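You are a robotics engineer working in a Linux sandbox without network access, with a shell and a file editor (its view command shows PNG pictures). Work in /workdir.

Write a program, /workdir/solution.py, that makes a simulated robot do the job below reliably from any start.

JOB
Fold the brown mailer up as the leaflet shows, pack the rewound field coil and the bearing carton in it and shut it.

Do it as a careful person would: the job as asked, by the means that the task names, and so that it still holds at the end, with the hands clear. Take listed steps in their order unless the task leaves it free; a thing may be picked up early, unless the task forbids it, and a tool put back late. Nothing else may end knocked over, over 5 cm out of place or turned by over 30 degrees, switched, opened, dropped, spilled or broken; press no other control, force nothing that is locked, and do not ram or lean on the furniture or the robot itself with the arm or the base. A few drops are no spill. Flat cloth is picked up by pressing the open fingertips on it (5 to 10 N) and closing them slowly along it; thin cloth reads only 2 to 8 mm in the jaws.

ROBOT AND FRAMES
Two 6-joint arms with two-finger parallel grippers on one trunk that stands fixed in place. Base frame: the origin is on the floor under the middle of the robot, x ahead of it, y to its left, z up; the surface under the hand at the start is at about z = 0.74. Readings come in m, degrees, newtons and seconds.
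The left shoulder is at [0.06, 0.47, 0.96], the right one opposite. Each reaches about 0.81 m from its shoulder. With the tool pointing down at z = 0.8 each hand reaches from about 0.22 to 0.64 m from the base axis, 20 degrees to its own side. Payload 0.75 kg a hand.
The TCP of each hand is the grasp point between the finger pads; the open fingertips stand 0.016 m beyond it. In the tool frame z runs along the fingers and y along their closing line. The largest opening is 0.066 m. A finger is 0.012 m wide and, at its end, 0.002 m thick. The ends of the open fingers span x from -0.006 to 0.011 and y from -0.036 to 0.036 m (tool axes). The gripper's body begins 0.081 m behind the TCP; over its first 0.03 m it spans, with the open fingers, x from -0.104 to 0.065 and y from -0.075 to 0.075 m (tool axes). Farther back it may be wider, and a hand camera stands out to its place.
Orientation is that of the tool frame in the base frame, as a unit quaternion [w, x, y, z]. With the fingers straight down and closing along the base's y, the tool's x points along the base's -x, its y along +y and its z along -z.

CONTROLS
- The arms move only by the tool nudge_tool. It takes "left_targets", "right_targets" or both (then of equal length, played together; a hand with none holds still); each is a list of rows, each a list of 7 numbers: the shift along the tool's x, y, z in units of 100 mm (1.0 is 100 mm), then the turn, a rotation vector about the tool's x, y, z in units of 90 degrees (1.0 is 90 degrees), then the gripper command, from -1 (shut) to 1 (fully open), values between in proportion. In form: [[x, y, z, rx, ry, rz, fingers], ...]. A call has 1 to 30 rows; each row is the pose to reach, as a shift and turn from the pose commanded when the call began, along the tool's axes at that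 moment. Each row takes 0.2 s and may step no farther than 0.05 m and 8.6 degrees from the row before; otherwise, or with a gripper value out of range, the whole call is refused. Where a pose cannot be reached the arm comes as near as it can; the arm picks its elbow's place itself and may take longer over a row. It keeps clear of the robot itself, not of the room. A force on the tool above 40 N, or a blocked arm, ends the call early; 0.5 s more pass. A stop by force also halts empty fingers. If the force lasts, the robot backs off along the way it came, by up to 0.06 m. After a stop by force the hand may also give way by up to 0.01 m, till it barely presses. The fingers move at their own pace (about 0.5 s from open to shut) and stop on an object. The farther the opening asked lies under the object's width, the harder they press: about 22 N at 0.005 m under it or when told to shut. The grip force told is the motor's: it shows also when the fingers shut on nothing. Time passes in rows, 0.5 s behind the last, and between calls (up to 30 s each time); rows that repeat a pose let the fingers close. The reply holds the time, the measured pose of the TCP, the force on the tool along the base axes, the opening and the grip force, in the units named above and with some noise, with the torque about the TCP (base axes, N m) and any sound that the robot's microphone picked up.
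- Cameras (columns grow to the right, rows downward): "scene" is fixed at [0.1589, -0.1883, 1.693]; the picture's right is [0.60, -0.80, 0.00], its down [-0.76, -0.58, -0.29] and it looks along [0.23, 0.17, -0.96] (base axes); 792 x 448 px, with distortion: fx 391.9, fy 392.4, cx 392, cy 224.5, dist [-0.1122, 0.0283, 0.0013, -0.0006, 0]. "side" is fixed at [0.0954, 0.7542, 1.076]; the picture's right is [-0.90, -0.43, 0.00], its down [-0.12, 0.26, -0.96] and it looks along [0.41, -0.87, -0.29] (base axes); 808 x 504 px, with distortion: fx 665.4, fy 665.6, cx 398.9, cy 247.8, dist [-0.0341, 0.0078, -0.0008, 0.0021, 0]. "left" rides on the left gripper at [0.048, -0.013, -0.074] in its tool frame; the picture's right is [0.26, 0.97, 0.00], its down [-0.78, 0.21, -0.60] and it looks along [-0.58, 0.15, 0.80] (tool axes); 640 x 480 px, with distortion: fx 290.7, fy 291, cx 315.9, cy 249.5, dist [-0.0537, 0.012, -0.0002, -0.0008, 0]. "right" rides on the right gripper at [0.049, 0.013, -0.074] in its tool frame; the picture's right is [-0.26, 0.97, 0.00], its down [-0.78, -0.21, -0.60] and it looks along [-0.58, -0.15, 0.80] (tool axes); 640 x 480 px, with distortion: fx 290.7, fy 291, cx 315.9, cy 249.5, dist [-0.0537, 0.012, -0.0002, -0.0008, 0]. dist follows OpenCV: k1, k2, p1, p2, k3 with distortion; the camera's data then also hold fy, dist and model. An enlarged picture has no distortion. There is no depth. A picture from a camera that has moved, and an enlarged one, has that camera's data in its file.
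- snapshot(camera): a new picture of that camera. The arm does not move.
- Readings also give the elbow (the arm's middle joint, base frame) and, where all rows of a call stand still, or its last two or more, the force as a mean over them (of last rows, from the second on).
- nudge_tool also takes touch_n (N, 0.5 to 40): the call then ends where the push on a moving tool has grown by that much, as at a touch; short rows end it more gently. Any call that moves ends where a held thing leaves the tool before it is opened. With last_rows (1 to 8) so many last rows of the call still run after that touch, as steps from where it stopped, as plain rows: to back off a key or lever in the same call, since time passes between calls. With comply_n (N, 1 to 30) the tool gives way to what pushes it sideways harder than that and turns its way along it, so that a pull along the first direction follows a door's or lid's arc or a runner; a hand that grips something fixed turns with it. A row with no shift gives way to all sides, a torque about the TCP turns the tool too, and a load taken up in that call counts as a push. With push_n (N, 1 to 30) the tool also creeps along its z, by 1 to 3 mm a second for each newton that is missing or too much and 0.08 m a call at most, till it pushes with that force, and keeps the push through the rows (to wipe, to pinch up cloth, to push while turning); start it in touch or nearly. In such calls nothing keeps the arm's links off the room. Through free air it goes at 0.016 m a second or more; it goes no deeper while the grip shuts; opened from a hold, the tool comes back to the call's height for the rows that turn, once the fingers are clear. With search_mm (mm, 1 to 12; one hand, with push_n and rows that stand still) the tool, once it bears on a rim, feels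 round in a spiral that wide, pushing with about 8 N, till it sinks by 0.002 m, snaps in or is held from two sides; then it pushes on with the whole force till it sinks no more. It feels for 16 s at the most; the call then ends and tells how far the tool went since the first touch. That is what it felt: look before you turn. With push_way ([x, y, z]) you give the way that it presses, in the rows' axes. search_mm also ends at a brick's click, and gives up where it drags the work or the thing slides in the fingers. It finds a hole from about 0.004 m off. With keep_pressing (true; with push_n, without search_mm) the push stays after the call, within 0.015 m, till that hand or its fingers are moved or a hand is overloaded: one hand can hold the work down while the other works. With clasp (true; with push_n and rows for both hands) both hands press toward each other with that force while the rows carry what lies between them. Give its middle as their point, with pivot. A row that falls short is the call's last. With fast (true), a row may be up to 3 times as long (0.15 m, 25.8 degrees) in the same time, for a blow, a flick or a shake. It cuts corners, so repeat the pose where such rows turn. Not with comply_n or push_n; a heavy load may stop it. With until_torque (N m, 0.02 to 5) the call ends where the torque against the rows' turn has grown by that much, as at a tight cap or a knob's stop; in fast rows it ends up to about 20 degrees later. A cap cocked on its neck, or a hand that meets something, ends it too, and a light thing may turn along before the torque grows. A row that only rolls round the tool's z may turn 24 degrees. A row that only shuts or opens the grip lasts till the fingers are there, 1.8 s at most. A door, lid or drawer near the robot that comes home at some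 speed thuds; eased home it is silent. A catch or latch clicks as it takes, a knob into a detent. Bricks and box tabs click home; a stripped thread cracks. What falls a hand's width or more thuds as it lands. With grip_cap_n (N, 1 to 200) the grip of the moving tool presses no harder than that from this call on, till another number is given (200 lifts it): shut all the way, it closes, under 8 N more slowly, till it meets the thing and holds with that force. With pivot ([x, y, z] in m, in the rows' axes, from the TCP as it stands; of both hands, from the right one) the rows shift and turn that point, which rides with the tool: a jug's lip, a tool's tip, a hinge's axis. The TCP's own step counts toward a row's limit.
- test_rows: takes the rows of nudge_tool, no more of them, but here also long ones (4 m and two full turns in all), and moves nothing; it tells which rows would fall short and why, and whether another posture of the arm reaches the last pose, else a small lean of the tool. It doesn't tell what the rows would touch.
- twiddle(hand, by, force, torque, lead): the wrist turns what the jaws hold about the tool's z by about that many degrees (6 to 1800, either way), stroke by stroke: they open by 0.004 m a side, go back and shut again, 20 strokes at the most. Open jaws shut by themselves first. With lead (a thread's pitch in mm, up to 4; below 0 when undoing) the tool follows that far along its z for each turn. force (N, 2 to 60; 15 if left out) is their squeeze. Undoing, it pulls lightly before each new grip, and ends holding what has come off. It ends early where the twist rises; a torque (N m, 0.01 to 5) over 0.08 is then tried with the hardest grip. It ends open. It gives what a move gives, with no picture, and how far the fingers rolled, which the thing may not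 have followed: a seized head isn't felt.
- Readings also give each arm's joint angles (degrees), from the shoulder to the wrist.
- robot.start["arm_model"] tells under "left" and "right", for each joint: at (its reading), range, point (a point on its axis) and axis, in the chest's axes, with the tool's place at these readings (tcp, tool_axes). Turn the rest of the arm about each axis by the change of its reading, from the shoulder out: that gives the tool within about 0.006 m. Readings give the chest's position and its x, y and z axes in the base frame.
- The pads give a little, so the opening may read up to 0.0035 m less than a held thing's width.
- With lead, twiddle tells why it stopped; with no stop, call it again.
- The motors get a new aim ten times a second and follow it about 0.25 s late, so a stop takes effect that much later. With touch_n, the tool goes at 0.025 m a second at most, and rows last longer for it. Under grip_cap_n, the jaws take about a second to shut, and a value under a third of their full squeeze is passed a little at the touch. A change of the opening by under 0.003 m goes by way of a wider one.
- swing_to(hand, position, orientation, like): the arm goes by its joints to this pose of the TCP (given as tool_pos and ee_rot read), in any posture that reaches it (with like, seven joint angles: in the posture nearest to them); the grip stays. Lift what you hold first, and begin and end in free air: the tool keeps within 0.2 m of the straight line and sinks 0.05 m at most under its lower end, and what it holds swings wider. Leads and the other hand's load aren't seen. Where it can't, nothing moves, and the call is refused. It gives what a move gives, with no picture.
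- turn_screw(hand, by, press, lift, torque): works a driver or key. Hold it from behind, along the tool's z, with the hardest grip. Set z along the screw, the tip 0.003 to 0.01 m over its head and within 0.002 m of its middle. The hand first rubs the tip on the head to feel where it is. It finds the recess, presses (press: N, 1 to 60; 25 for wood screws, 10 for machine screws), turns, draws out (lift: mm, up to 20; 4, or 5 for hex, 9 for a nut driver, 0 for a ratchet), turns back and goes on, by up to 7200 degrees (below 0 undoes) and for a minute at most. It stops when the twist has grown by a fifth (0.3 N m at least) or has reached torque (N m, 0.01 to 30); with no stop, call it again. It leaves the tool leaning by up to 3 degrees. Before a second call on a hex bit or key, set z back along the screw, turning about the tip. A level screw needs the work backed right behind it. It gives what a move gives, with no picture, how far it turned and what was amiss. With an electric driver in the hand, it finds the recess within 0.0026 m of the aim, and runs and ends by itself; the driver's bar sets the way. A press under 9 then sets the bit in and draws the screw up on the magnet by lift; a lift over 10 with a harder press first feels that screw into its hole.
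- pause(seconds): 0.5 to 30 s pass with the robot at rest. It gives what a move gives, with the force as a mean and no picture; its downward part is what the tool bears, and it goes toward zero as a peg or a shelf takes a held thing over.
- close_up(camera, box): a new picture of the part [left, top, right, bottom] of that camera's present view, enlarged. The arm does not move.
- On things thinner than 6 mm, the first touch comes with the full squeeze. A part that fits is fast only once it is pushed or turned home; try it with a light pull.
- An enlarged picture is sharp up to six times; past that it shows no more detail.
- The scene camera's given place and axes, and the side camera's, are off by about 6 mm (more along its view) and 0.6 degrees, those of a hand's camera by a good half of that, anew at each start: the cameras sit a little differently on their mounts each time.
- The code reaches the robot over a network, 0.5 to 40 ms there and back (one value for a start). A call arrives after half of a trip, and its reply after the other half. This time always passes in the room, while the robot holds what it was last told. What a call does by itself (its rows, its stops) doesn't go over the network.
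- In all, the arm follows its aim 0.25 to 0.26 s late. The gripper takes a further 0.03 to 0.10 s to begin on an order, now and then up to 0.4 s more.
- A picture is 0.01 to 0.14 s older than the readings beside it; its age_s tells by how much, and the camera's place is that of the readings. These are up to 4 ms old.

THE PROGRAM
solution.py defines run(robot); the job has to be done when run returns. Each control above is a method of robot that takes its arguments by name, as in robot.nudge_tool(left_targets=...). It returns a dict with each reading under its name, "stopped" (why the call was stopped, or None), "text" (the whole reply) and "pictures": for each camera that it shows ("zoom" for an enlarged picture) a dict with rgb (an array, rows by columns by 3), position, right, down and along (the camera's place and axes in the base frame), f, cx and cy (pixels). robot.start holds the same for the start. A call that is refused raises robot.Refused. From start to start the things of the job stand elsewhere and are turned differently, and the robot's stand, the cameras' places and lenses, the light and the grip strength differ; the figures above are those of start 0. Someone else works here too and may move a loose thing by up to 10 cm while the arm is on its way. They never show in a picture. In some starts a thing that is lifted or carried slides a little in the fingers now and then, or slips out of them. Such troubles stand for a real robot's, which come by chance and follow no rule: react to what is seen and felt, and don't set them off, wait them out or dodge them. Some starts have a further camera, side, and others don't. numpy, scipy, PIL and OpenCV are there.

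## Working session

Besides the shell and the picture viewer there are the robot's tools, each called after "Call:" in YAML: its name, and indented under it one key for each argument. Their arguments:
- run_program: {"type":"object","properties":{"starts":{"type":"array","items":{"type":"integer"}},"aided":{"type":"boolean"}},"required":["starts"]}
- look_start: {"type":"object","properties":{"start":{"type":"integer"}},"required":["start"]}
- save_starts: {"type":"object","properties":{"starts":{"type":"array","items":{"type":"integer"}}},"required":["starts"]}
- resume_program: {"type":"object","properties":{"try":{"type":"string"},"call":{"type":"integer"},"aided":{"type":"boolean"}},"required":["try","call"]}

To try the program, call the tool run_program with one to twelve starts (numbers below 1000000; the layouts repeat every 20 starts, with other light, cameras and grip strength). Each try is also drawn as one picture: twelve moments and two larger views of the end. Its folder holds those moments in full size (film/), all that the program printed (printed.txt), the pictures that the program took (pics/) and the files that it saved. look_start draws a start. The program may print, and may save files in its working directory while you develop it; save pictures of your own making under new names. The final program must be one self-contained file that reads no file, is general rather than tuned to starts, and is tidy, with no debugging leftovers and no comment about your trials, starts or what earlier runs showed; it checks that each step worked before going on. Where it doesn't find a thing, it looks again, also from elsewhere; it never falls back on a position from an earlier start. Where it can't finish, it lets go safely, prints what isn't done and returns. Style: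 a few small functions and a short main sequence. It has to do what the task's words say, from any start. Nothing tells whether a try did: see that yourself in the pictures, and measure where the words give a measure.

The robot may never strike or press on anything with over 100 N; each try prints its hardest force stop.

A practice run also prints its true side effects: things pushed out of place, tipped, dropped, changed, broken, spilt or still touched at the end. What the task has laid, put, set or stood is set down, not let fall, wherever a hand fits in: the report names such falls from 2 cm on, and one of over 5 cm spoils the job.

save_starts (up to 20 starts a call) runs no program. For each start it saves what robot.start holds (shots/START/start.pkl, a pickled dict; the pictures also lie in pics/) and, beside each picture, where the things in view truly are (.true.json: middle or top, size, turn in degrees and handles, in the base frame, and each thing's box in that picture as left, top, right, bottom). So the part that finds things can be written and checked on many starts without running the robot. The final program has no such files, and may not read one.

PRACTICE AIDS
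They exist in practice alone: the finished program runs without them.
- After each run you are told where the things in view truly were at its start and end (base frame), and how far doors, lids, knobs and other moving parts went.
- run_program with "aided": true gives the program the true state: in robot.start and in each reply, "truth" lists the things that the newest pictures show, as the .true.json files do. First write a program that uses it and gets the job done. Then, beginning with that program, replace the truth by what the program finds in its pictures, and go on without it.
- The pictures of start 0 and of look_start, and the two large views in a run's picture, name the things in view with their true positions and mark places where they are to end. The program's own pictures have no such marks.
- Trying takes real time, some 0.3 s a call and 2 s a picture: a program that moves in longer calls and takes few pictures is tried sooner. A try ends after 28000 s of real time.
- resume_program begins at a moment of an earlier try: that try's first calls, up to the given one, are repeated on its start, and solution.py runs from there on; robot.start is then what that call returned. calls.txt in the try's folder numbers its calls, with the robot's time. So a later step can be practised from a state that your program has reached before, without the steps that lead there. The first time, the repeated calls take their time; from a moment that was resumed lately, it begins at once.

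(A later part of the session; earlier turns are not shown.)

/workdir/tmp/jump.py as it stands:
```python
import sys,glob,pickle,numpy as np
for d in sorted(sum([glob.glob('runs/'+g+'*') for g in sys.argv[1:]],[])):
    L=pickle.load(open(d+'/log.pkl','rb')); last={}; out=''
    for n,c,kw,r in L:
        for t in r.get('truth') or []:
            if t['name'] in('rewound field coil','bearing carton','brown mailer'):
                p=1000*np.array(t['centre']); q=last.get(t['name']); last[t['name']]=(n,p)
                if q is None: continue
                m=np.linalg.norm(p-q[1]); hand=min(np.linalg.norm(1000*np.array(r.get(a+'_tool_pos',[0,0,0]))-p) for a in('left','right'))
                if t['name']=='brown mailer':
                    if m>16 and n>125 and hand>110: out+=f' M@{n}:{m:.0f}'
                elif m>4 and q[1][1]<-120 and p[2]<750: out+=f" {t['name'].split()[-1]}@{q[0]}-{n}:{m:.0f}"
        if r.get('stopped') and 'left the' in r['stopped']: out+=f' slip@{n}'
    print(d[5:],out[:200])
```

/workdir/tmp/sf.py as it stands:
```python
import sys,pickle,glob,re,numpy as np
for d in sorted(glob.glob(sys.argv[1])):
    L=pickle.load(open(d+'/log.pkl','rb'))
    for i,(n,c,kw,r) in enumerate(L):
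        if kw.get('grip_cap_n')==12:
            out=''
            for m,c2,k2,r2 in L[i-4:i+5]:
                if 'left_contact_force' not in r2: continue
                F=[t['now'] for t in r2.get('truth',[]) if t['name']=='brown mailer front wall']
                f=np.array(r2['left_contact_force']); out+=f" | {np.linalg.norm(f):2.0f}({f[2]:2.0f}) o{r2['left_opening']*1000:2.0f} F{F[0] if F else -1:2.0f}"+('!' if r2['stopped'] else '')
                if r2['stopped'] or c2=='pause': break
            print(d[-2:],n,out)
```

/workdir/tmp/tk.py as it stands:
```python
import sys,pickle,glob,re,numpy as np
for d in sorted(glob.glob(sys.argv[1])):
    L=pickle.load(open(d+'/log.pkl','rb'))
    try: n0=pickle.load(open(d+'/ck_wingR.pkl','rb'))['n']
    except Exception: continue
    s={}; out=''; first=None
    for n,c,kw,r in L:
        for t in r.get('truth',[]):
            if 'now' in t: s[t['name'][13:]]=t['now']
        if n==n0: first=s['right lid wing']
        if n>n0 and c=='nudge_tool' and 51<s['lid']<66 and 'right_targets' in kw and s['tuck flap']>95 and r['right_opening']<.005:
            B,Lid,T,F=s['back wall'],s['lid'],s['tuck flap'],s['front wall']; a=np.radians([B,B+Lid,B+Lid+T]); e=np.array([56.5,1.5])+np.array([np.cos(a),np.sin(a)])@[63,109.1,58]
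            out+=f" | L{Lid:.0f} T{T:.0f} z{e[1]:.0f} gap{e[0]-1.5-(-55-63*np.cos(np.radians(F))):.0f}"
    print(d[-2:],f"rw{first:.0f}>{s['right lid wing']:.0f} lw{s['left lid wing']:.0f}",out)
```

Call:
run_program:
  starts: [104729,250013,377004,481216,590322,663405,718628,935519]
  aided: true

```text
start 104729: the program ran to its end; ended at 1120 s after 566 calls; force stops 0; side effects: none; picture: runs/054_start104729/film.png
truly, at the start (base frame, m): brown mailer middle [0.359, 0.019, 0.741], turned -63.0 degrees; rewound field coil middle [0.416, -0.328, 0.748], turned -153.0 degrees; brown mailer inside top [0.363, 0.021, 0.743], turned -63.0 degrees; bearing carton middle [0.573, -0.227, 0.748], turned -112.0 degrees; brown mailer back wall middle [0.438, 0.059, 0.741], turned to -0.0 degrees (shut 90.0, open 0.0); brown mailer left outer wall middle [0.302, 0.13, 0.741], turned to -0.0 degrees (shut 90.0, open 0.0); brown mailer front wall middle [0.281, -0.021, 0.741], turned to 0.0 degrees (shut 90.0, open 0.0); brown mailer left back ear middle [0.384, 0.161, 0.741], turned to 0.0 degrees (shut 90.0, open 0.0); brown mailer left front ear middle [0.23, 0.082, 0.741], turned to -0.0 degrees (shut 90.0, open 0.0); brown mailer left wall top middle [0.286, 0.161, 0.741], turned to 0.0 degrees (shut 90.0, open 0.0); brown mailer left inner wall middle [0.271, 0.192, 0.741], turned to 0.0 degrees (shut 90.0, open 0.0); brown mailer right outer wall middle [0.417, -0.092, 0.741], turned to -0.0 degrees (shut 90.0, open 0.0); brown mailer right back ear middle [0.489, -0.044, 0.741], turned to 0.0 degrees (shut 90.0, open 0.0); brown mailer lid middle [0.515, 0.099, 0.741], turned to -0.0 degrees (shut 90.0, open 0.0); brown mailer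 right front ear middle [0.335, -0.123, 0.741], turned to -0.0 degrees (shut 90.0, open 0.0); brown mailer left lid wing middle [0.467, 0.193, 0.741], turned to 0.0 degrees (shut 90.0, open 0.0)
truly, at the end (base frame, m): brown mailer middle [0.363, 0.044, 0.741], turned -89.0 degrees; rewound field coil middle [0.367, 0.077, 0.751], turned 1.0 degrees; brown mailer inside top [0.367, 0.045, 0.743], turned -89.0 degrees; bearing carton middle [0.369, 0.015, 0.751], turned -88.0 degrees; red link plug middle [0.36, 0.299, 0.762], turned -90.0 degrees; yellow pilot lamp middle [0.42, 0.301, 0.763], turned -90.0 degrees; blue link plug middle [0.36, 0.345, 0.762], turned -90.0 degrees; brown mailer left wall top middle [0.362, 0.135, 0.805], turned to 88.9 degrees (shut 90.0, open 0.0); red pilot lamp middle [0.42, 0.345, 0.763], turned -90.0 degrees; lamp block middle [0.39, 0.345, 0.747], turned -90.0 degrees; yellow link plug middle [0.36, 0.391, 0.762], turned -90.0 degrees; brown mailer left outer wall middle [0.362, 0.138, 0.773], turned to 89.6 degrees (shut 90.0, open 0.0); brown mailer left inner wall middle [0.362, 0.131, 0.774], turned to 90.4 degrees (shut 90.0, open 0.0); brown mailer left front ear middle [0.327, 0.134, 0.774], turned to 89.5 degrees (shut 90.0, open 0.0); brown mailer left lid wing middle [0.363, 0.125, 0.779], turned to 92.9 degrees (shut 90.0, open 0.0); brown mailer left back ear middle [0.393, 0.135, 0.771], turned to 89.5 degrees (shut 90.0, open 0.0)
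truly, parts that move: brown mailer back wall turns from 90 (shut) to 0 (open) degrees: -0 at the start, -0 to 104.6 on the way, 91.1 at the end; brown mailer left outer wall turns from 90 (shut) to 0 (open) degrees: -0 at the start, -0 to 90.4 on the way, 89.6 at the end; brown mailer front wall turns from 90 (shut) to 0 (open) degrees: 0 at the start, 0 to 143.1 on the way, 83.9 at the end; brown mailer left back ear turns from 90 (shut) to 0 (open) degrees: 0 at the start, -34 to 150.1 on the way, 89.5 at the end; brown mailer left front ear turns from 90 (shut) to 0 (open) degrees: -0 at the start, -18.4 to 150.4 on the way, 89.5 at the end; brown mailer left wall top turns from 90 (shut) to 0 (open) degrees: 0 at the start, -0.4 to 99.6 on the way, 88.9 at the end; brown mailer left inner wall turns from 90 (shut) to 0 (open) degrees: 0 at the start, 0 to 111.1 on the way, 90.4 at the end; brown mailer right outer wall turns from 90 (shut) to 0 (open) degrees: -0 at the start, -0 to 90.4 on the way, 89.6 at the end
cal True
last done: lid moves: warm front front front front front back back back earsL earsL earsR sideL sideL sideR sideR coil carton crease wingL wingR lid

start 250013: the program ran to its end; ended at 1151 s after 575 calls; force stops 0; side effects: none; picture: runs/054_start250013/film.png
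truly, at the start (base frame, m): brown mailer middle [0.286, -0.042, 0.741], turned -57.0 degrees; rewound field coil middle [0.484, -0.219, 0.748], turned 115.0 degrees; brown mailer inside top [0.289, -0.04, 0.743], turned -57.0 degrees; bearing carton middle [0.246, -0.235, 0.748], turned 39.0 degrees; brown mailer right inner wall middle [0.391, -0.205, 0.741], turned to 0.0 degrees (shut 90.0, open 0.0); brown mailer right wall top middle [0.373, -0.176, 0.741], turned to 0.0 degrees (shut 90.0, open 0.0); brown mailer left back ear middle [0.296, 0.102, 0.741], turned to 0.0 degrees (shut 90.0, open 0.0); brown mailer left outer wall middle [0.218, 0.063, 0.741], turned to -0.0 degrees (shut 90.0, open 0.0); brown mailer back wall middle [0.36, 0.006, 0.741], turned to -0.0 degrees (shut 90.0, open 0.0); brown mailer right outer wall middle [0.354, -0.147, 0.741], turned to -0.0 degrees (shut 90.0, open 0.0); brown mailer left wall top middle [0.199, 0.093, 0.741], turned to 0.0 degrees (shut 90.0, open 0.0); brown mailer right front ear middle [0.275, -0.185, 0.741], turned to -0.0 degrees (shut 90.0, open 0.0); brown mailer left lid wing middle [0.376, 0.141, 0.741], turned to 0.0 degrees (shut 90.0, open 0.0); brown mailer left inner wall middle [0.181, 0.121, 0.741], turned to 0.0 degrees (shut 90.0, open 0.0); brown mailer left front ear middle [0.151, 0.008, 0.741], turned to -0.0 degrees (shut 90.0, open 0.0); brown mailer lid middle [0.433, 0.053, 0.741], turned to -0.0 degrees (shut 90.0, open 0.0)
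truly, at the end (base frame, m): brown mailer middle [0.359, 0.043, 0.741], turned -87.0 degrees; rewound field coil middle [0.365, 0.079, 0.751], turned 5.0 degrees; brown mailer inside top [0.363, 0.043, 0.743], turned -87.0 degrees; bearing carton middle [0.366, 0.016, 0.751], turned -177.0 degrees; yellow pilot lamp middle [0.32, 0.351, 0.763], turned -90.0 degrees; brown mailer left wall top middle [0.354, 0.133, 0.805], turned to 81.0 degrees (shut 90.0, open 0.0); red link plug middle [0.26, 0.349, 0.762], turned -90.0 degrees; brown mailer left outer wall middle [0.354, 0.136, 0.773], turned to 89.6 degrees (shut 90.0, open 0.0); red pilot lamp middle [0.32, 0.395, 0.763], turned -90.0 degrees; brown mailer left inner wall middle [0.354, 0.129, 0.775], turned to 98.3 degrees (shut 90.0, open 0.0); brown mailer left back ear middle [0.385, 0.135, 0.771], turned to 89.5 degrees (shut 90.0, open 0.0); brown mailer left lid wing middle [0.355, 0.124, 0.779], turned to 92.2 degrees (shut 90.0, open 0.0); brown mailer left front ear middle [0.319, 0.131, 0.774], turned to 89.5 degrees (shut 90.0, open 0.0); blue link plug middle [0.26, 0.395, 0.762], turned -90.0 degrees; brown mailer right wall top middle [0.364, -0.047, 0.805], turned to 82.0 degrees (shut 90.0, open 0.0); lamp block middle [0.29, 0.395, 0.747], turned -90.0 degrees
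truly, parts that move: brown mailer right inner wall turns from 90 (shut) to 0 (open) degrees: 0 at the start, 0 to 107.7 on the way, 97.3 at the end; brown mailer right wall top turns from 90 (shut) to 0 (open) degrees: 0 at the start, 0 to 98.8 on the way, 82 at the end; brown mailer left back ear turns from 90 (shut) to 0 (open) degrees: 0 at the start, -27.8 to 149.3 on the way, 89.5 at the end; brown mailer left outer wall turns from 90 (shut) to 0 (open) degrees: -0 at the start, -0.1 to 90.7 on the way, 89.6 at the end; brown mailer back wall turns from 90 (shut) to 0 (open) degrees: -0 at the start, -0 to 142.1 on the way, 91.2 at the end; brown mailer right outer wall turns from 90 (shut) to 0 (open) degrees: -0 at the start, -0 to 90.4 on the way, 89.6 at the end; brown mailer left wall top turns from 90 (shut) to 0 (open) degrees: 0 at the start, -0.3 to 99.4 on the way, 81 at the end; brown mailer right front ear turns from 90 (shut) to 0 (open) degrees: -0 at the start, -25.5 to 149.8 on the way, 89.5 at the end
cal True
STOP 94 front row 1 (left hand): th ded pose i []
last done: lid moves: warm front front front front front front back back back earsL earsL earsR sideL sideL sideR sideR coil carton crease wingL wingR lid

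start 377004: the program ran to its end; ended at 1249 s after 637 calls; force stops 0; side effects: none; picture: runs/054_start377004/film.png
truly, at the start (base frame, m): brown mailer middle [0.412, 0.117, 0.741], turned -58.0 degrees; rewound field coil middle [0.37, -0.232, 0.748], turned -41.0 degrees; brown mailer inside top [0.416, 0.119, 0.743], turned -58.0 degrees; bearing carton middle [0.576, -0.221, 0.748], turned 27.0 degrees; brown mailer right front ear middle [0.401, -0.026, 0.741], turned to -0.0 degrees (shut 90.0, open 0.0); brown mailer left front ear middle [0.278, 0.168, 0.741], turned to -0.0 degrees (shut 90.0, open 0.0); brown mailer right inner wall middle [0.516, -0.047, 0.741], turned to 0.0 degrees (shut 90.0, open 0.0); brown mailer front wall middle [0.338, 0.07, 0.741], turned to 0.0 degrees (shut 90.0, open 0.0); brown mailer right wall top middle [0.498, -0.018, 0.741], turned to 0.0 degrees (shut 90.0, open 0.0); brown mailer right outer wall middle [0.479, 0.012, 0.741], turned to -0.0 degrees (shut 90.0, open 0.0); brown mailer left outer wall middle [0.346, 0.223, 0.741], turned to -0.0 degrees (shut 90.0, open 0.0); brown mailer left wall top middle [0.327, 0.252, 0.741], turned to 0.0 degrees (shut 90.0, open 0.0); brown mailer left inner wall middle [0.309, 0.281, 0.741], turned to 0.0 degrees (shut 90.0, open 0.0); brown mailer left back ear middle [0.424, 0.261, 0.741], turned to 0.0 degrees (shut 90.0, open 0.0); brown mailer back wall middle [0.487, 0.164, 0.741], turned to -0.0 degrees (shut 90.0, open 0.0); brown mailer right back ear middle [0.547, 0.066, 0.741], turned to 0.0 degrees (shut 90.0, open 0.0)
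truly, at the end (base frame, m): brown mailer middle [0.351, 0.044, 0.741], turned -88.0 degrees; rewound field coil middle [0.358, 0.08, 0.751], turned -179.0 degrees; brown mailer inside top [0.355, 0.044, 0.743], turned -88.0 degrees; bearing carton middle [0.359, 0.015, 0.751], turned 92.0 degrees; brown mailer left wall top middle [0.347, 0.134, 0.805], turned to 84.8 degrees (shut 90.0, open 0.0); brown mailer left outer wall middle [0.347, 0.137, 0.773], turned to 89.6 degrees (shut 90.0, open 0.0); brown mailer left inner wall middle [0.347, 0.13, 0.774], turned to 94.5 degrees (shut 90.0, open 0.0); red link plug middle [0.36, 0.399, 0.762], turned -90.0 degrees; brown mailer left back ear middle [0.377, 0.135, 0.771], turned to 89.5 degrees (shut 90.0, open 0.0); brown mailer left lid wing middle [0.348, 0.125, 0.779], turned to 91.9 degrees (shut 90.0, open 0.0); brown mailer left front ear middle [0.312, 0.132, 0.774], turned to 89.6 degrees (shut 90.0, open 0.0); yellow pilot lamp middle [0.42, 0.401, 0.763], turned -90.0 degrees; brown mailer right wall top middle [0.354, -0.046, 0.805], turned to 82.9 degrees (shut 90.0, open 0.0); brown mailer right outer wall middle [0.355, -0.05, 0.773], turned to 89.6 degrees (shut 90.0, open 0.0); blue link plug middle [0.36, 0.445, 0.762], turned -90.0 degrees; brown mailer right front ear middle [0.319, -0.048, 0.774], turned to 89.5 degrees (shut 90.0, open 0.0)
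truly, parts that move: brown mailer right front ear turns from 90 (shut) to 0 (open) degrees: -0 at the start, -26.5 to 148.1 on the way, 89.5 at the end; brown mailer left front ear turns from 90 (shut) to 0 (open) degrees: -0 at the start, -26.5 to 149.8 on the way, 89.6 at the end; brown mailer right inner wall turns from 90 (shut) to 0 (open) degrees: 0 at the start, 0 to 108.9 on the way, 96.4 at the end; brown mailer front wall turns from 90 (shut) to 0 (open) degrees: 0 at the start, 0 to 146 on the way, 83.5 at the end; brown mailer right wall top turns from 90 (shut) to 0 (open) degrees: 0 at the start, 0 to 98.5 on the way, 82.9 at the end; brown mailer right outer wall turns from 90 (shut) to 0 (open) degrees: -0 at the start, -0 to 90.4 on the way, 89.6 at the end; brown mailer left outer wall turns from 90 (shut) to 0 (open) degrees: -0 at the start, -0 to 90.7 on the way, 89.6 at the end; brown mailer left wall top turns from 90 (shut) to 0 (open) degrees: 0 at the start, -0.5 to 99.7 on the way, 84.8 at the end
cal True
## 440 pack the mailer has moved
## 465 pack the mailer has moved
last done: lid moves: warm front front front front front front back back back earsL earsL earsR sideL sideL sideR sideR coil carton carton carton carton crease wingL wingR lid

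start 481216: the program ran to its end; ended at 1187 s after 585 calls; force stops 0; side effects: none; picture: runs/054_start481216/film.png
truly, at the start (base frame, m): brown mailer middle [0.361, 0.065, 0.741], turned -76.0 degrees; rewound field coil middle [0.349, -0.248, 0.748], turned -16.0 degrees; brown mailer inside top [0.365, 0.066, 0.743], turned -76.0 degrees; bearing carton middle [0.624, -0.226, 0.748], turned 38.0 degrees; brown mailer front wall middle [0.276, 0.043, 0.741], turned to 0.0 degrees (shut 90.0, open 0.0); brown mailer back wall middle [0.447, 0.087, 0.741], turned to -0.0 degrees (shut 90.0, open 0.0); brown mailer left outer wall middle [0.33, 0.186, 0.741], turned to -0.0 degrees (shut 90.0, open 0.0); brown mailer right outer wall middle [0.393, -0.056, 0.741], turned to -0.0 degrees (shut 90.0, open 0.0); brown mailer left front ear middle [0.249, 0.155, 0.741], turned to -0.0 degrees (shut 90.0, open 0.0); brown mailer right front ear middle [0.306, -0.068, 0.741], turned to -0.0 degrees (shut 90.0, open 0.0); brown mailer left back ear middle [0.416, 0.198, 0.741], turned to 0.0 degrees (shut 90.0, open 0.0); brown mailer right back ear middle [0.474, -0.025, 0.741], turned to 0.0 degrees (shut 90.0, open 0.0); brown mailer left wall top middle [0.321, 0.22, 0.741], turned to 0.0 degrees (shut 90.0, open 0.0); brown mailer right wall top middle [0.401, -0.09, 0.741], turned to 0.0 degrees (shut 90.0, open 0.0); brown mailer lid middle [0.53, 0.108, 0.741], turned to -0.0 degrees (shut 90.0, open 0.0); brown mailer left inner wall middle [0.313, 0.253, 0.741], turned to 0.0 degrees (shut 90.0, open 0.0)
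truly, at the end (base frame, m): brown mailer middle [0.345, 0.039, 0.741], turned -87.0 degrees; rewound field coil middle [0.35, 0.073, 0.751], turned -177.0 degrees; brown mailer inside top [0.349, 0.039, 0.743], turned -87.0 degrees; bearing carton middle [0.353, 0.011, 0.751], turned 3.0 degrees; yellow pilot lamp middle [0.37, 0.351, 0.763], turned -90.0 degrees; red link plug middle [0.31, 0.349, 0.762], turned -90.0 degrees; brown mailer left wall top middle [0.341, 0.129, 0.805], turned to 86.1 degrees (shut 90.0, open 0.0); brown mailer left outer wall middle [0.341, 0.132, 0.773], turned to 89.6 degrees (shut 90.0, open 0.0); red pilot lamp middle [0.37, 0.395, 0.763], turned -90.0 degrees; brown mailer left back ear middle [0.372, 0.131, 0.771], turned to 89.5 degrees (shut 90.0, open 0.0); brown mailer left inner wall middle [0.341, 0.125, 0.774], turned to 93.2 degrees (shut 90.0, open 0.0); blue link plug middle [0.31, 0.395, 0.762], turned -90.0 degrees; brown mailer left lid wing middle [0.343, 0.12, 0.779], turned to 92.2 degrees (shut 90.0, open 0.0); brown mailer left front ear middle [0.306, 0.127, 0.774], turned to 89.9 degrees (shut 90.0, open 0.0); lamp block middle [0.34, 0.395, 0.747], turned -90.0 degrees; brown mailer right wall top middle [0.349, -0.051, 0.805], turned to 81.0 degrees (shut 90.0, open 0.0)
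truly, parts that move: brown mailer front wall turns from 90 (shut) to 0 (open) degrees: 0 at the start, 0 to 143.7 on the way, 83.5 at the end; brown mailer back wall turns from 90 (shut) to 0 (open) degrees: -0 at the start, -0 to 142.4 on the way, 90.7 at the end; brown mailer left outer wall turns from 90 (shut) to 0 (open) degrees: -0 at the start, -0 to 90.4 on the way, 89.6 at the end; brown mailer right outer wall turns from 90 (shut) to 0 (open) degrees: -0 at the start, -0 to 90.4 on the way, 89.6 at the end; brown mailer left front ear turns from 90 (shut) to 0 (open) degrees: -0 at the start, -20.1 to 151.1 on the way, 89.9 at the end; brown mailer right front ear turns from 90 (shut) to 0 (open) degrees: -0 at the start, -20.1 to 151.2 on the way, 89.5 at the end; brown mailer left back ear turns from 90 (shut) to 0 (open) degrees: 0 at the start, -27.8 to 148.9 on the way, 89.5 at the end; brown mailer right back ear turns from 90 (shut) to 0 (open) degrees: 0 at the start, -27.8 to 149 on the way, 89.5 at the end
cal True
STOP 82 front row 1 (left hand): th ded pose i []
last done: lid moves: warm front front front front front back back back earsL earsL earsR sideL sideL sideR sideR coil coil carton crease wingL wingR lid

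start 590322: the program ran to its end; ended at 1131 s after 558 calls; force stops 0; side effects: none; picture: runs/054_start590322/film.png
truly, at the start (base frame, m): brown mailer middle [0.35, 0.012, 0.741], turned -71.0 degrees; rewound field coil middle [0.318, -0.228, 0.748], turned -27.0 degrees; brown mailer inside top [0.353, 0.013, 0.743], turned -71.0 degrees; bearing carton middle [0.516, -0.27, 0.748], turned 117.0 degrees; brown mailer left outer wall middle [0.309, 0.13, 0.741], turned to -0.0 degrees (shut 90.0, open 0.0); brown mailer back wall middle [0.433, 0.04, 0.741], turned to -0.0 degrees (shut 90.0, open 0.0); brown mailer left back ear middle [0.395, 0.149, 0.741], turned to 0.0 degrees (shut 90.0, open 0.0); brown mailer front wall middle [0.266, -0.016, 0.741], turned to 0.0 degrees (shut 90.0, open 0.0); brown mailer left wall top middle [0.298, 0.163, 0.741], turned to 0.0 degrees (shut 90.0, open 0.0); brown mailer left front ear middle [0.231, 0.093, 0.741], turned to -0.0 degrees (shut 90.0, open 0.0); brown mailer left inner wall middle [0.287, 0.196, 0.741], turned to 0.0 degrees (shut 90.0, open 0.0); brown mailer right outer wall middle [0.39, -0.106, 0.741], turned to -0.0 degrees (shut 90.0, open 0.0); brown mailer lid middle [0.515, 0.068, 0.741], turned to -0.0 degrees (shut 90.0, open 0.0); brown mailer left lid wing middle [0.481, 0.168, 0.741], turned to 0.0 degrees (shut 90.0, open 0.0); brown mailer right back ear middle [0.468, -0.069, 0.741], turned to 0.0 degrees (shut 90.0, open 0.0); brown mailer right front ear middle [0.304, -0.125, 0.741], turned to -0.0 degrees (shut 90.0, open 0.0)
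truly, at the end (base frame, m): brown mailer middle [0.344, 0.047, 0.741], turned -88.0 degrees; rewound field coil middle [0.347, 0.078, 0.751], turned -175.0 degrees; brown mailer inside top [0.348, 0.047, 0.743], turned -88.0 degrees; bearing carton middle [0.353, 0.02, 0.751], turned -177.0 degrees; red link plug middle [0.31, 0.349, 0.762], turned -90.0 degrees; yellow pilot lamp middle [0.37, 0.351, 0.763], turned -90.0 degrees; brown mailer left wall top middle [0.341, 0.137, 0.805], turned to 89.5 degrees (shut 90.0, open 0.0); brown mailer left outer wall middle [0.341, 0.14, 0.773], turned to 89.6 degrees (shut 90.0, open 0.0); red pilot lamp middle [0.37, 0.395, 0.763], turned -90.0 degrees; blue link plug middle [0.31, 0.395, 0.762], turned -90.0 degrees; brown mailer left inner wall middle [0.341, 0.133, 0.774], turned to 89.9 degrees (shut 90.0, open 0.0); brown mailer left lid wing middle [0.342, 0.128, 0.779], turned to 92.4 degrees (shut 90.0, open 0.0); brown mailer left back ear middle [0.372, 0.138, 0.771], turned to 89.5 degrees (shut 90.0, open 0.0); brown mailer left front ear middle [0.306, 0.136, 0.774], turned to 89.5 degrees (shut 90.0, open 0.0); lamp block middle [0.34, 0.395, 0.747], turned -90.0 degrees; brown mailer right wall top middle [0.347, -0.043, 0.805], turned to 84.8 degrees (shut 90.0, open 0.0)
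truly, parts that move: brown mailer left outer wall turns from 90 (shut) to 0 (open) degrees: -0 at the start, -0 to 90.4 on the way, 89.6 at the end; brown mailer back wall turns from 90 (shut) to 0 (open) degrees: -0 at the start, -0 to 135 on the way, 91.2 at the end; brown mailer left back ear turns from 90 (shut) to 0 (open) degrees: 0 at the start, -28.8 to 149.7 on the way, 89.5 at the end; brown mailer front wall turns from 90 (shut) to 0 (open) degrees: 0 at the start, 0 to 146 on the way, 84 at the end; brown mailer left wall top turns from 90 (shut) to 0 (open) degrees: 0 at the start, -0.4 to 98.5 on the way, 89.5 at the end; brown mailer left front ear turns from 90 (shut) to 0 (open) degrees: -0 at the start, -26.6 to 149.4 on the way, 89.5 at the end; brown mailer left inner wall turns from 90 (shut) to 0 (open) degrees: 0 at the start, 0 to 106.1 on the way, 89.9 at the end; brown mailer right outer wall turns from 90 (shut) to 0 (open) degrees: -0 at the start, -0 to 90.4 on the way, 89.6 at the end
cal True
STOP 82 front row 1 (left hand): th ded pose i []
last done: lid moves: warm front front front front front back back back earsL earsL earsR sideL sideL sideR sideR coil carton crease wingL wingR lid

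start 663405: the program ran to its end; ended at 1170 s after 581 calls; force stops 0; side effects: none; picture: runs/054_start663405/film.png
truly, at the start (base frame, m): brown mailer middle [0.261, 0.075, 0.741], turned -74.0 degrees; rewound field coil middle [0.477, -0.209, 0.748], turned -117.0 degrees; brown mailer inside top [0.265, 0.076, 0.743], turned -74.0 degrees; bearing carton middle [0.218, -0.255, 0.748], turned 61.0 degrees; brown mailer back wall middle [0.346, 0.099, 0.741], turned to -0.0 degrees (shut 90.0, open 0.0); brown mailer lid middle [0.429, 0.122, 0.741], turned to -0.0 degrees (shut 90.0, open 0.0); brown mailer right back ear middle [0.375, -0.012, 0.741], turned to 0.0 degrees (shut 90.0, open 0.0); brown mailer left back ear middle [0.313, 0.209, 0.741], turned to 0.0 degrees (shut 90.0, open 0.0); brown mailer right lid wing middle [0.458, 0.021, 0.741], turned to 0.0 degrees (shut 90.0, open 0.0); brown mailer right outer wall middle [0.295, -0.045, 0.741], turned to -0.0 degrees (shut 90.0, open 0.0); brown mailer left lid wing middle [0.401, 0.224, 0.741], turned to 0.0 degrees (shut 90.0, open 0.0); brown mailer left outer wall middle [0.227, 0.195, 0.741], turned to -0.0 degrees (shut 90.0, open 0.0); brown mailer right wall top middle [0.304, -0.079, 0.741], turned to 0.0 degrees (shut 90.0, open 0.0); brown mailer front wall middle [0.176, 0.051, 0.741], turned to 0.0 degrees (shut 90.0, open 0.0); brown mailer tuck flap middle [0.508, 0.144, 0.741], turned to -0.0 degrees (shut 90.0, open 0.0); brown mailer left wall top middle [0.218, 0.229, 0.741], turned to 0.0 degrees (shut 90.0, open 0.0)
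truly, at the end (base frame, m): brown mailer middle [0.359, 0.037, 0.741], turned -87.0 degrees; rewound field coil middle [0.372, 0.075, 0.751], turned -178.0 degrees; brown mailer inside top [0.363, 0.037, 0.743], turned -87.0 degrees; bearing carton middle [0.367, 0.009, 0.751], turned -87.0 degrees; yellow pilot lamp middle [0.32, 0.351, 0.763], turned -90.0 degrees; brown mailer left wall top middle [0.354, 0.127, 0.805], turned to 84.3 degrees (shut 90.0, open 0.0); red link plug middle [0.26, 0.349, 0.762], turned -90.0 degrees; brown mailer left outer wall middle [0.354, 0.13, 0.773], turned to 89.6 degrees (shut 90.0, open 0.0); red pilot lamp middle [0.32, 0.395, 0.763], turned -90.0 degrees; brown mailer left back ear middle [0.385, 0.129, 0.771], turned to 89.5 degrees (shut 90.0, open 0.0); brown mailer left inner wall middle [0.355, 0.123, 0.774], turned to 95.0 degrees (shut 90.0, open 0.0); brown mailer left lid wing middle [0.356, 0.118, 0.779], turned to 92.9 degrees (shut 90.0, open 0.0); brown mailer left front ear middle [0.319, 0.125, 0.774], turned to 89.8 degrees (shut 90.0, open 0.0); brown mailer right wall top middle [0.364, -0.053, 0.805], turned to 81.6 degrees (shut 90.0, open 0.0); lamp block middle [0.29, 0.395, 0.747], turned -90.0 degrees; blue link plug middle [0.26, 0.395, 0.762], turned -90.0 degrees
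truly, parts that move: brown mailer back wall turns from 90 (shut) to 0 (open) degrees: -0 at the start, -0 to 142.1 on the way, 91.2 at the end; brown mailer lid turns from 90 (shut) to 0 (open) degrees: -0 at the start, -2.5 to 91.3 on the way, 91.3 at the end; brown mailer right back ear turns from 90 (shut) to 0 (open) degrees: 0 at the start, -27.8 to 149.8 on the way, 89.5 at the end; brown mailer left back ear turns from 90 (shut) to 0 (open) degrees: 0 at the start, -27.8 to 150.4 on the way, 89.5 at the end; brown mailer right lid wing turns from 90 (shut) to 0 (open) degrees: 0 at the start, 0 to 172 on the way, 102.3 at the end; brown mailer right outer wall turns from 90 (shut) to 0 (open) degrees: -0 at the start, -0 to 90.4 on the way, 89.6 at the end; brown mailer left lid wing turns from 90 (shut) to 0 (open) degrees: 0 at the start, 0 to 172 on the way, 92.9 at the end; brown mailer left outer wall turns from 90 (shut) to 0 (open) degrees: -0 at the start, -0 to 90.4 on the way, 89.6 at the end
cal True
STOP 429 carton row 4 (right hand): t nded pose  []
last done: lid moves: warm front front front front front back back back earsL earsL earsR sideL sideL sideR sideR coil carton carton crease wingL wingR lid

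start 718628: the program ran to its end; ended at 1108 s after 548 calls; force stops 0; side effects: none; picture: runs/054_start718628/film.png
truly, at the start (base frame, m): brown mailer middle [0.327, -0.017, 0.741], turned -86.0 degrees; rewound field coil middle [0.544, -0.228, 0.748], turned -84.0 degrees; brown mailer inside top [0.331, -0.016, 0.743], turned -86.0 degrees; bearing carton middle [0.383, -0.321, 0.748], turned 1.0 degrees; brown mailer left outer wall middle [0.318, 0.108, 0.741], turned to -0.0 degrees (shut 90.0, open 0.0); brown mailer left back ear middle [0.405, 0.104, 0.741], turned to 0.0 degrees (shut 90.0, open 0.0); brown mailer left wall top middle [0.316, 0.143, 0.741], turned to 0.0 degrees (shut 90.0, open 0.0); brown mailer back wall middle [0.415, -0.011, 0.741], turned to -0.0 degrees (shut 90.0, open 0.0); brown mailer left inner wall middle [0.314, 0.177, 0.741], turned to 0.0 degrees (shut 90.0, open 0.0); brown mailer left front ear middle [0.232, 0.092, 0.741], turned to -0.0 degrees (shut 90.0, open 0.0); brown mailer front wall middle [0.239, -0.022, 0.741], turned to -0.0 degrees (shut 90.0, open 0.0); brown mailer left lid wing middle [0.494, 0.1, 0.741], turned to 0.0 degrees (shut 90.0, open 0.0); brown mailer lid middle [0.501, -0.005, 0.741], turned to -0.0 degrees (shut 90.0, open 0.0); brown mailer right inner wall middle [0.34, -0.21, 0.741], turned to 0.0 degrees (shut 90.0, open 0.0); brown mailer right back ear middle [0.421, -0.125, 0.741], turned to 0.0 degrees (shut 90.0, open 0.0); red link plug middle [0.36, 0.299, 0.762], turned -90.0 degrees
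truly, at the end (base frame, m): brown mailer middle [0.354, 0.045, 0.741], turned -86.0 degrees; rewound field coil middle [0.359, 0.081, 0.751], turned 5.0 degrees; brown mailer inside top [0.358, 0.045, 0.743], turned -86.0 degrees; bearing carton middle [0.365, 0.018, 0.751], turned -84.0 degrees; red link plug middle [0.36, 0.299, 0.762], turned -90.0 degrees; blue link plug middle [0.36, 0.345, 0.762], turned -90.0 degrees; yellow pilot lamp middle [0.42, 0.301, 0.763], turned -90.0 degrees; brown mailer left wall top middle [0.347, 0.135, 0.805], turned to 81.2 degrees (shut 90.0, open 0.0); red pilot lamp middle [0.42, 0.345, 0.763], turned -90.0 degrees; lamp block middle [0.39, 0.345, 0.747], turned -90.0 degrees; yellow link plug middle [0.36, 0.391, 0.762], turned -90.0 degrees; brown mailer left outer wall middle [0.347, 0.138, 0.773], turned to 89.6 degrees (shut 90.0, open 0.0); brown mailer left back ear middle [0.378, 0.137, 0.771], turned to 89.5 degrees (shut 90.0, open 0.0); brown mailer left inner wall middle [0.348, 0.131, 0.775], turned to 98.1 degrees (shut 90.0, open 0.0); brown mailer left lid wing middle [0.35, 0.126, 0.779], turned to 91.5 degrees (shut 90.0, open 0.0); brown mailer left front ear middle [0.313, 0.132, 0.774], turned to 89.5 degrees (shut 90.0, open 0.0)
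truly, parts that move: brown mailer left outer wall turns from 90 (shut) to 0 (open) degrees: -0 at the start, -0 to 90.5 on the way, 89.6 at the end; brown mailer left back ear turns from 90 (shut) to 0 (open) degrees: 0 at the start, -27.8 to 149.4 on the way, 89.5 at the end; brown mailer left wall top turns from 90 (shut) to 0 (open) degrees: 0 at the start, -0.3 to 99.1 on the way, 81.2 at the end; brown mailer back wall turns from 90 (shut) to 0 (open) degrees: -0 at the start, -0.1 to 142.1 on the way, 90.7 at the end; brown mailer left inner wall turns from 90 (shut) to 0 (open) degrees: 0 at the start, 0 to 110.2 on the way, 98.1 at the end; brown mailer left front ear turns from 90 (shut) to 0 (open) degrees: -0 at the start, -23.1 to 147.4 on the way, 89.5 at the end; brown mailer front wall turns from 90 (shut) to 0 (open) degrees: -0 at the start, -0 to 144.8 on the way, 84.2 at the end; brown mailer left lid wing turns from 90 (shut) to 0 (open) degrees: 0 at the start, 0 to 172 on the way, 91.5 at the end
cal True
last done: lid moves: warm front front front front back back back earsL earsL earsR sideL sideL sideR sideR coil carton crease wingL wingR lid

start 935519: the program ran to its end; ended at 1083 s after 536 calls; force stops 0; side effects: none; picture: runs/054_start935519/film.png
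truly, at the start (base frame, m): brown mailer middle [0.312, 0.057, 0.741], turned -112.0 degrees; rewound field coil middle [0.274, -0.252, 0.748], turned -120.0 degrees; brown mailer inside top [0.316, 0.056, 0.743], turned -112.0 degrees; bearing carton middle [0.387, -0.237, 0.748], turned -105.0 degrees; brown mailer left outer wall middle [0.359, 0.173, 0.741], turned to -0.0 degrees (shut 90.0, open 0.0); brown mailer back wall middle [0.394, 0.024, 0.741], turned to -0.0 degrees (shut 90.0, open 0.0); brown mailer left back ear middle [0.436, 0.131, 0.741], turned to 0.0 degrees (shut 90.0, open 0.0); brown mailer front wall middle [0.231, 0.09, 0.741], turned to 0.0 degrees (shut 90.0, open 0.0); brown mailer left wall top middle [0.373, 0.205, 0.741], turned to 0.0 degrees (shut 90.0, open 0.0); brown mailer left front ear middle [0.275, 0.196, 0.741], turned to -0.0 degrees (shut 90.0, open 0.0); brown mailer left inner wall middle [0.386, 0.237, 0.741], turned to 0.0 degrees (shut 90.0, open 0.0); brown mailer left lid wing middle [0.514, 0.089, 0.741], turned to 0.0 degrees (shut 90.0, open 0.0); brown mailer lid middle [0.474, -0.009, 0.741], turned to -0.0 degrees (shut 90.0, open 0.0); brown mailer right outer wall middle [0.265, -0.059, 0.741], turned to -0.0 degrees (shut 90.0, open 0.0); brown mailer right lid wing middle [0.435, -0.106, 0.741], turned to 0.0 degrees (shut 90.0, open 0.0); brown mailer right back ear middle [0.349, -0.082, 0.741], turned to 0.0 degrees (shut 90.0, open 0.0)
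truly, at the end (base frame, m): brown mailer middle [0.35, 0.035, 0.741], turned -88.0 degrees; rewound field coil middle [0.356, 0.07, 0.751], turned 3.0 degrees; brown mailer inside top [0.354, 0.035, 0.743], turned -88.0 degrees; bearing carton middle [0.358, 0.006, 0.751], turned -178.0 degrees; yellow pilot lamp middle [0.37, 0.351, 0.763], turned -90.0 degrees; red link plug middle [0.31, 0.349, 0.762], turned -90.0 degrees; brown mailer left wall top middle [0.347, 0.125, 0.805], turned to 81.0 degrees (shut 90.0, open 0.0); red pilot lamp middle [0.37, 0.395, 0.763], turned -90.0 degrees; brown mailer left outer wall middle [0.347, 0.129, 0.773], turned to 89.6 degrees (shut 90.0, open 0.0); blue link plug middle [0.31, 0.395, 0.762], turned -90.0 degrees; brown mailer left inner wall middle [0.347, 0.121, 0.775], turned to 98.3 degrees (shut 90.0, open 0.0); brown mailer left back ear middle [0.378, 0.126, 0.771], turned to 89.5 degrees (shut 90.0, open 0.0); brown mailer left lid wing middle [0.348, 0.116, 0.779], turned to 91.6 degrees (shut 90.0, open 0.0); brown mailer left front ear middle [0.312, 0.124, 0.774], turned to 89.5 degrees (shut 90.0, open 0.0); lamp block middle [0.34, 0.395, 0.747], turned -90.0 degrees; brown mailer right wall top middle [0.353, -0.055, 0.805], turned to 83.1 degrees (shut 90.0, open 0.0)
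truly, parts that move: brown mailer left outer wall turns from 90 (shut) to 0 (open) degrees: -0 at the start, -0 to 90.4 on the way, 89.6 at the end; brown mailer back wall turns from 90 (shut) to 0 (open) degrees: -0 at the start, -0 to 135.1 on the way, 91.1 at the end; brown mailer left back ear turns from 90 (shut) to 0 (open) degrees: 0 at the start, -27.8 to 149.3 on the way, 89.5 at the end; brown mailer front wall turns from 90 (shut) to 0 (open) degrees: 0 at the start, 0 to 145 on the way, 83.4 at the end; brown mailer left wall top turns from 90 (shut) to 0 (open) degrees: 0 at the start, -0.5 to 99.1 on the way, 81 at the end; brown mailer left front ear turns from 90 (shut) to 0 (open) degrees: -0 at the start, -23.9 to 148.2 on the way, 89.5 at the end; brown mailer left inner wall turns from 90 (shut) to 0 (open) degrees: 0 at the start, 0 to 110.2 on the way, 98.3 at the end; brown mailer left lid wing turns from 90 (shut) to 0 (open) degrees: 0 at the start, 0 to 172 on the way, 91.6 at the end
cal True
STOP 58 front row 1 (left hand): th ded pose i []
last done: lid moves: warm front front front back back back earsL earsL earsR sideL sideL sideR sideR coil carton crease wingL wingR lid
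```

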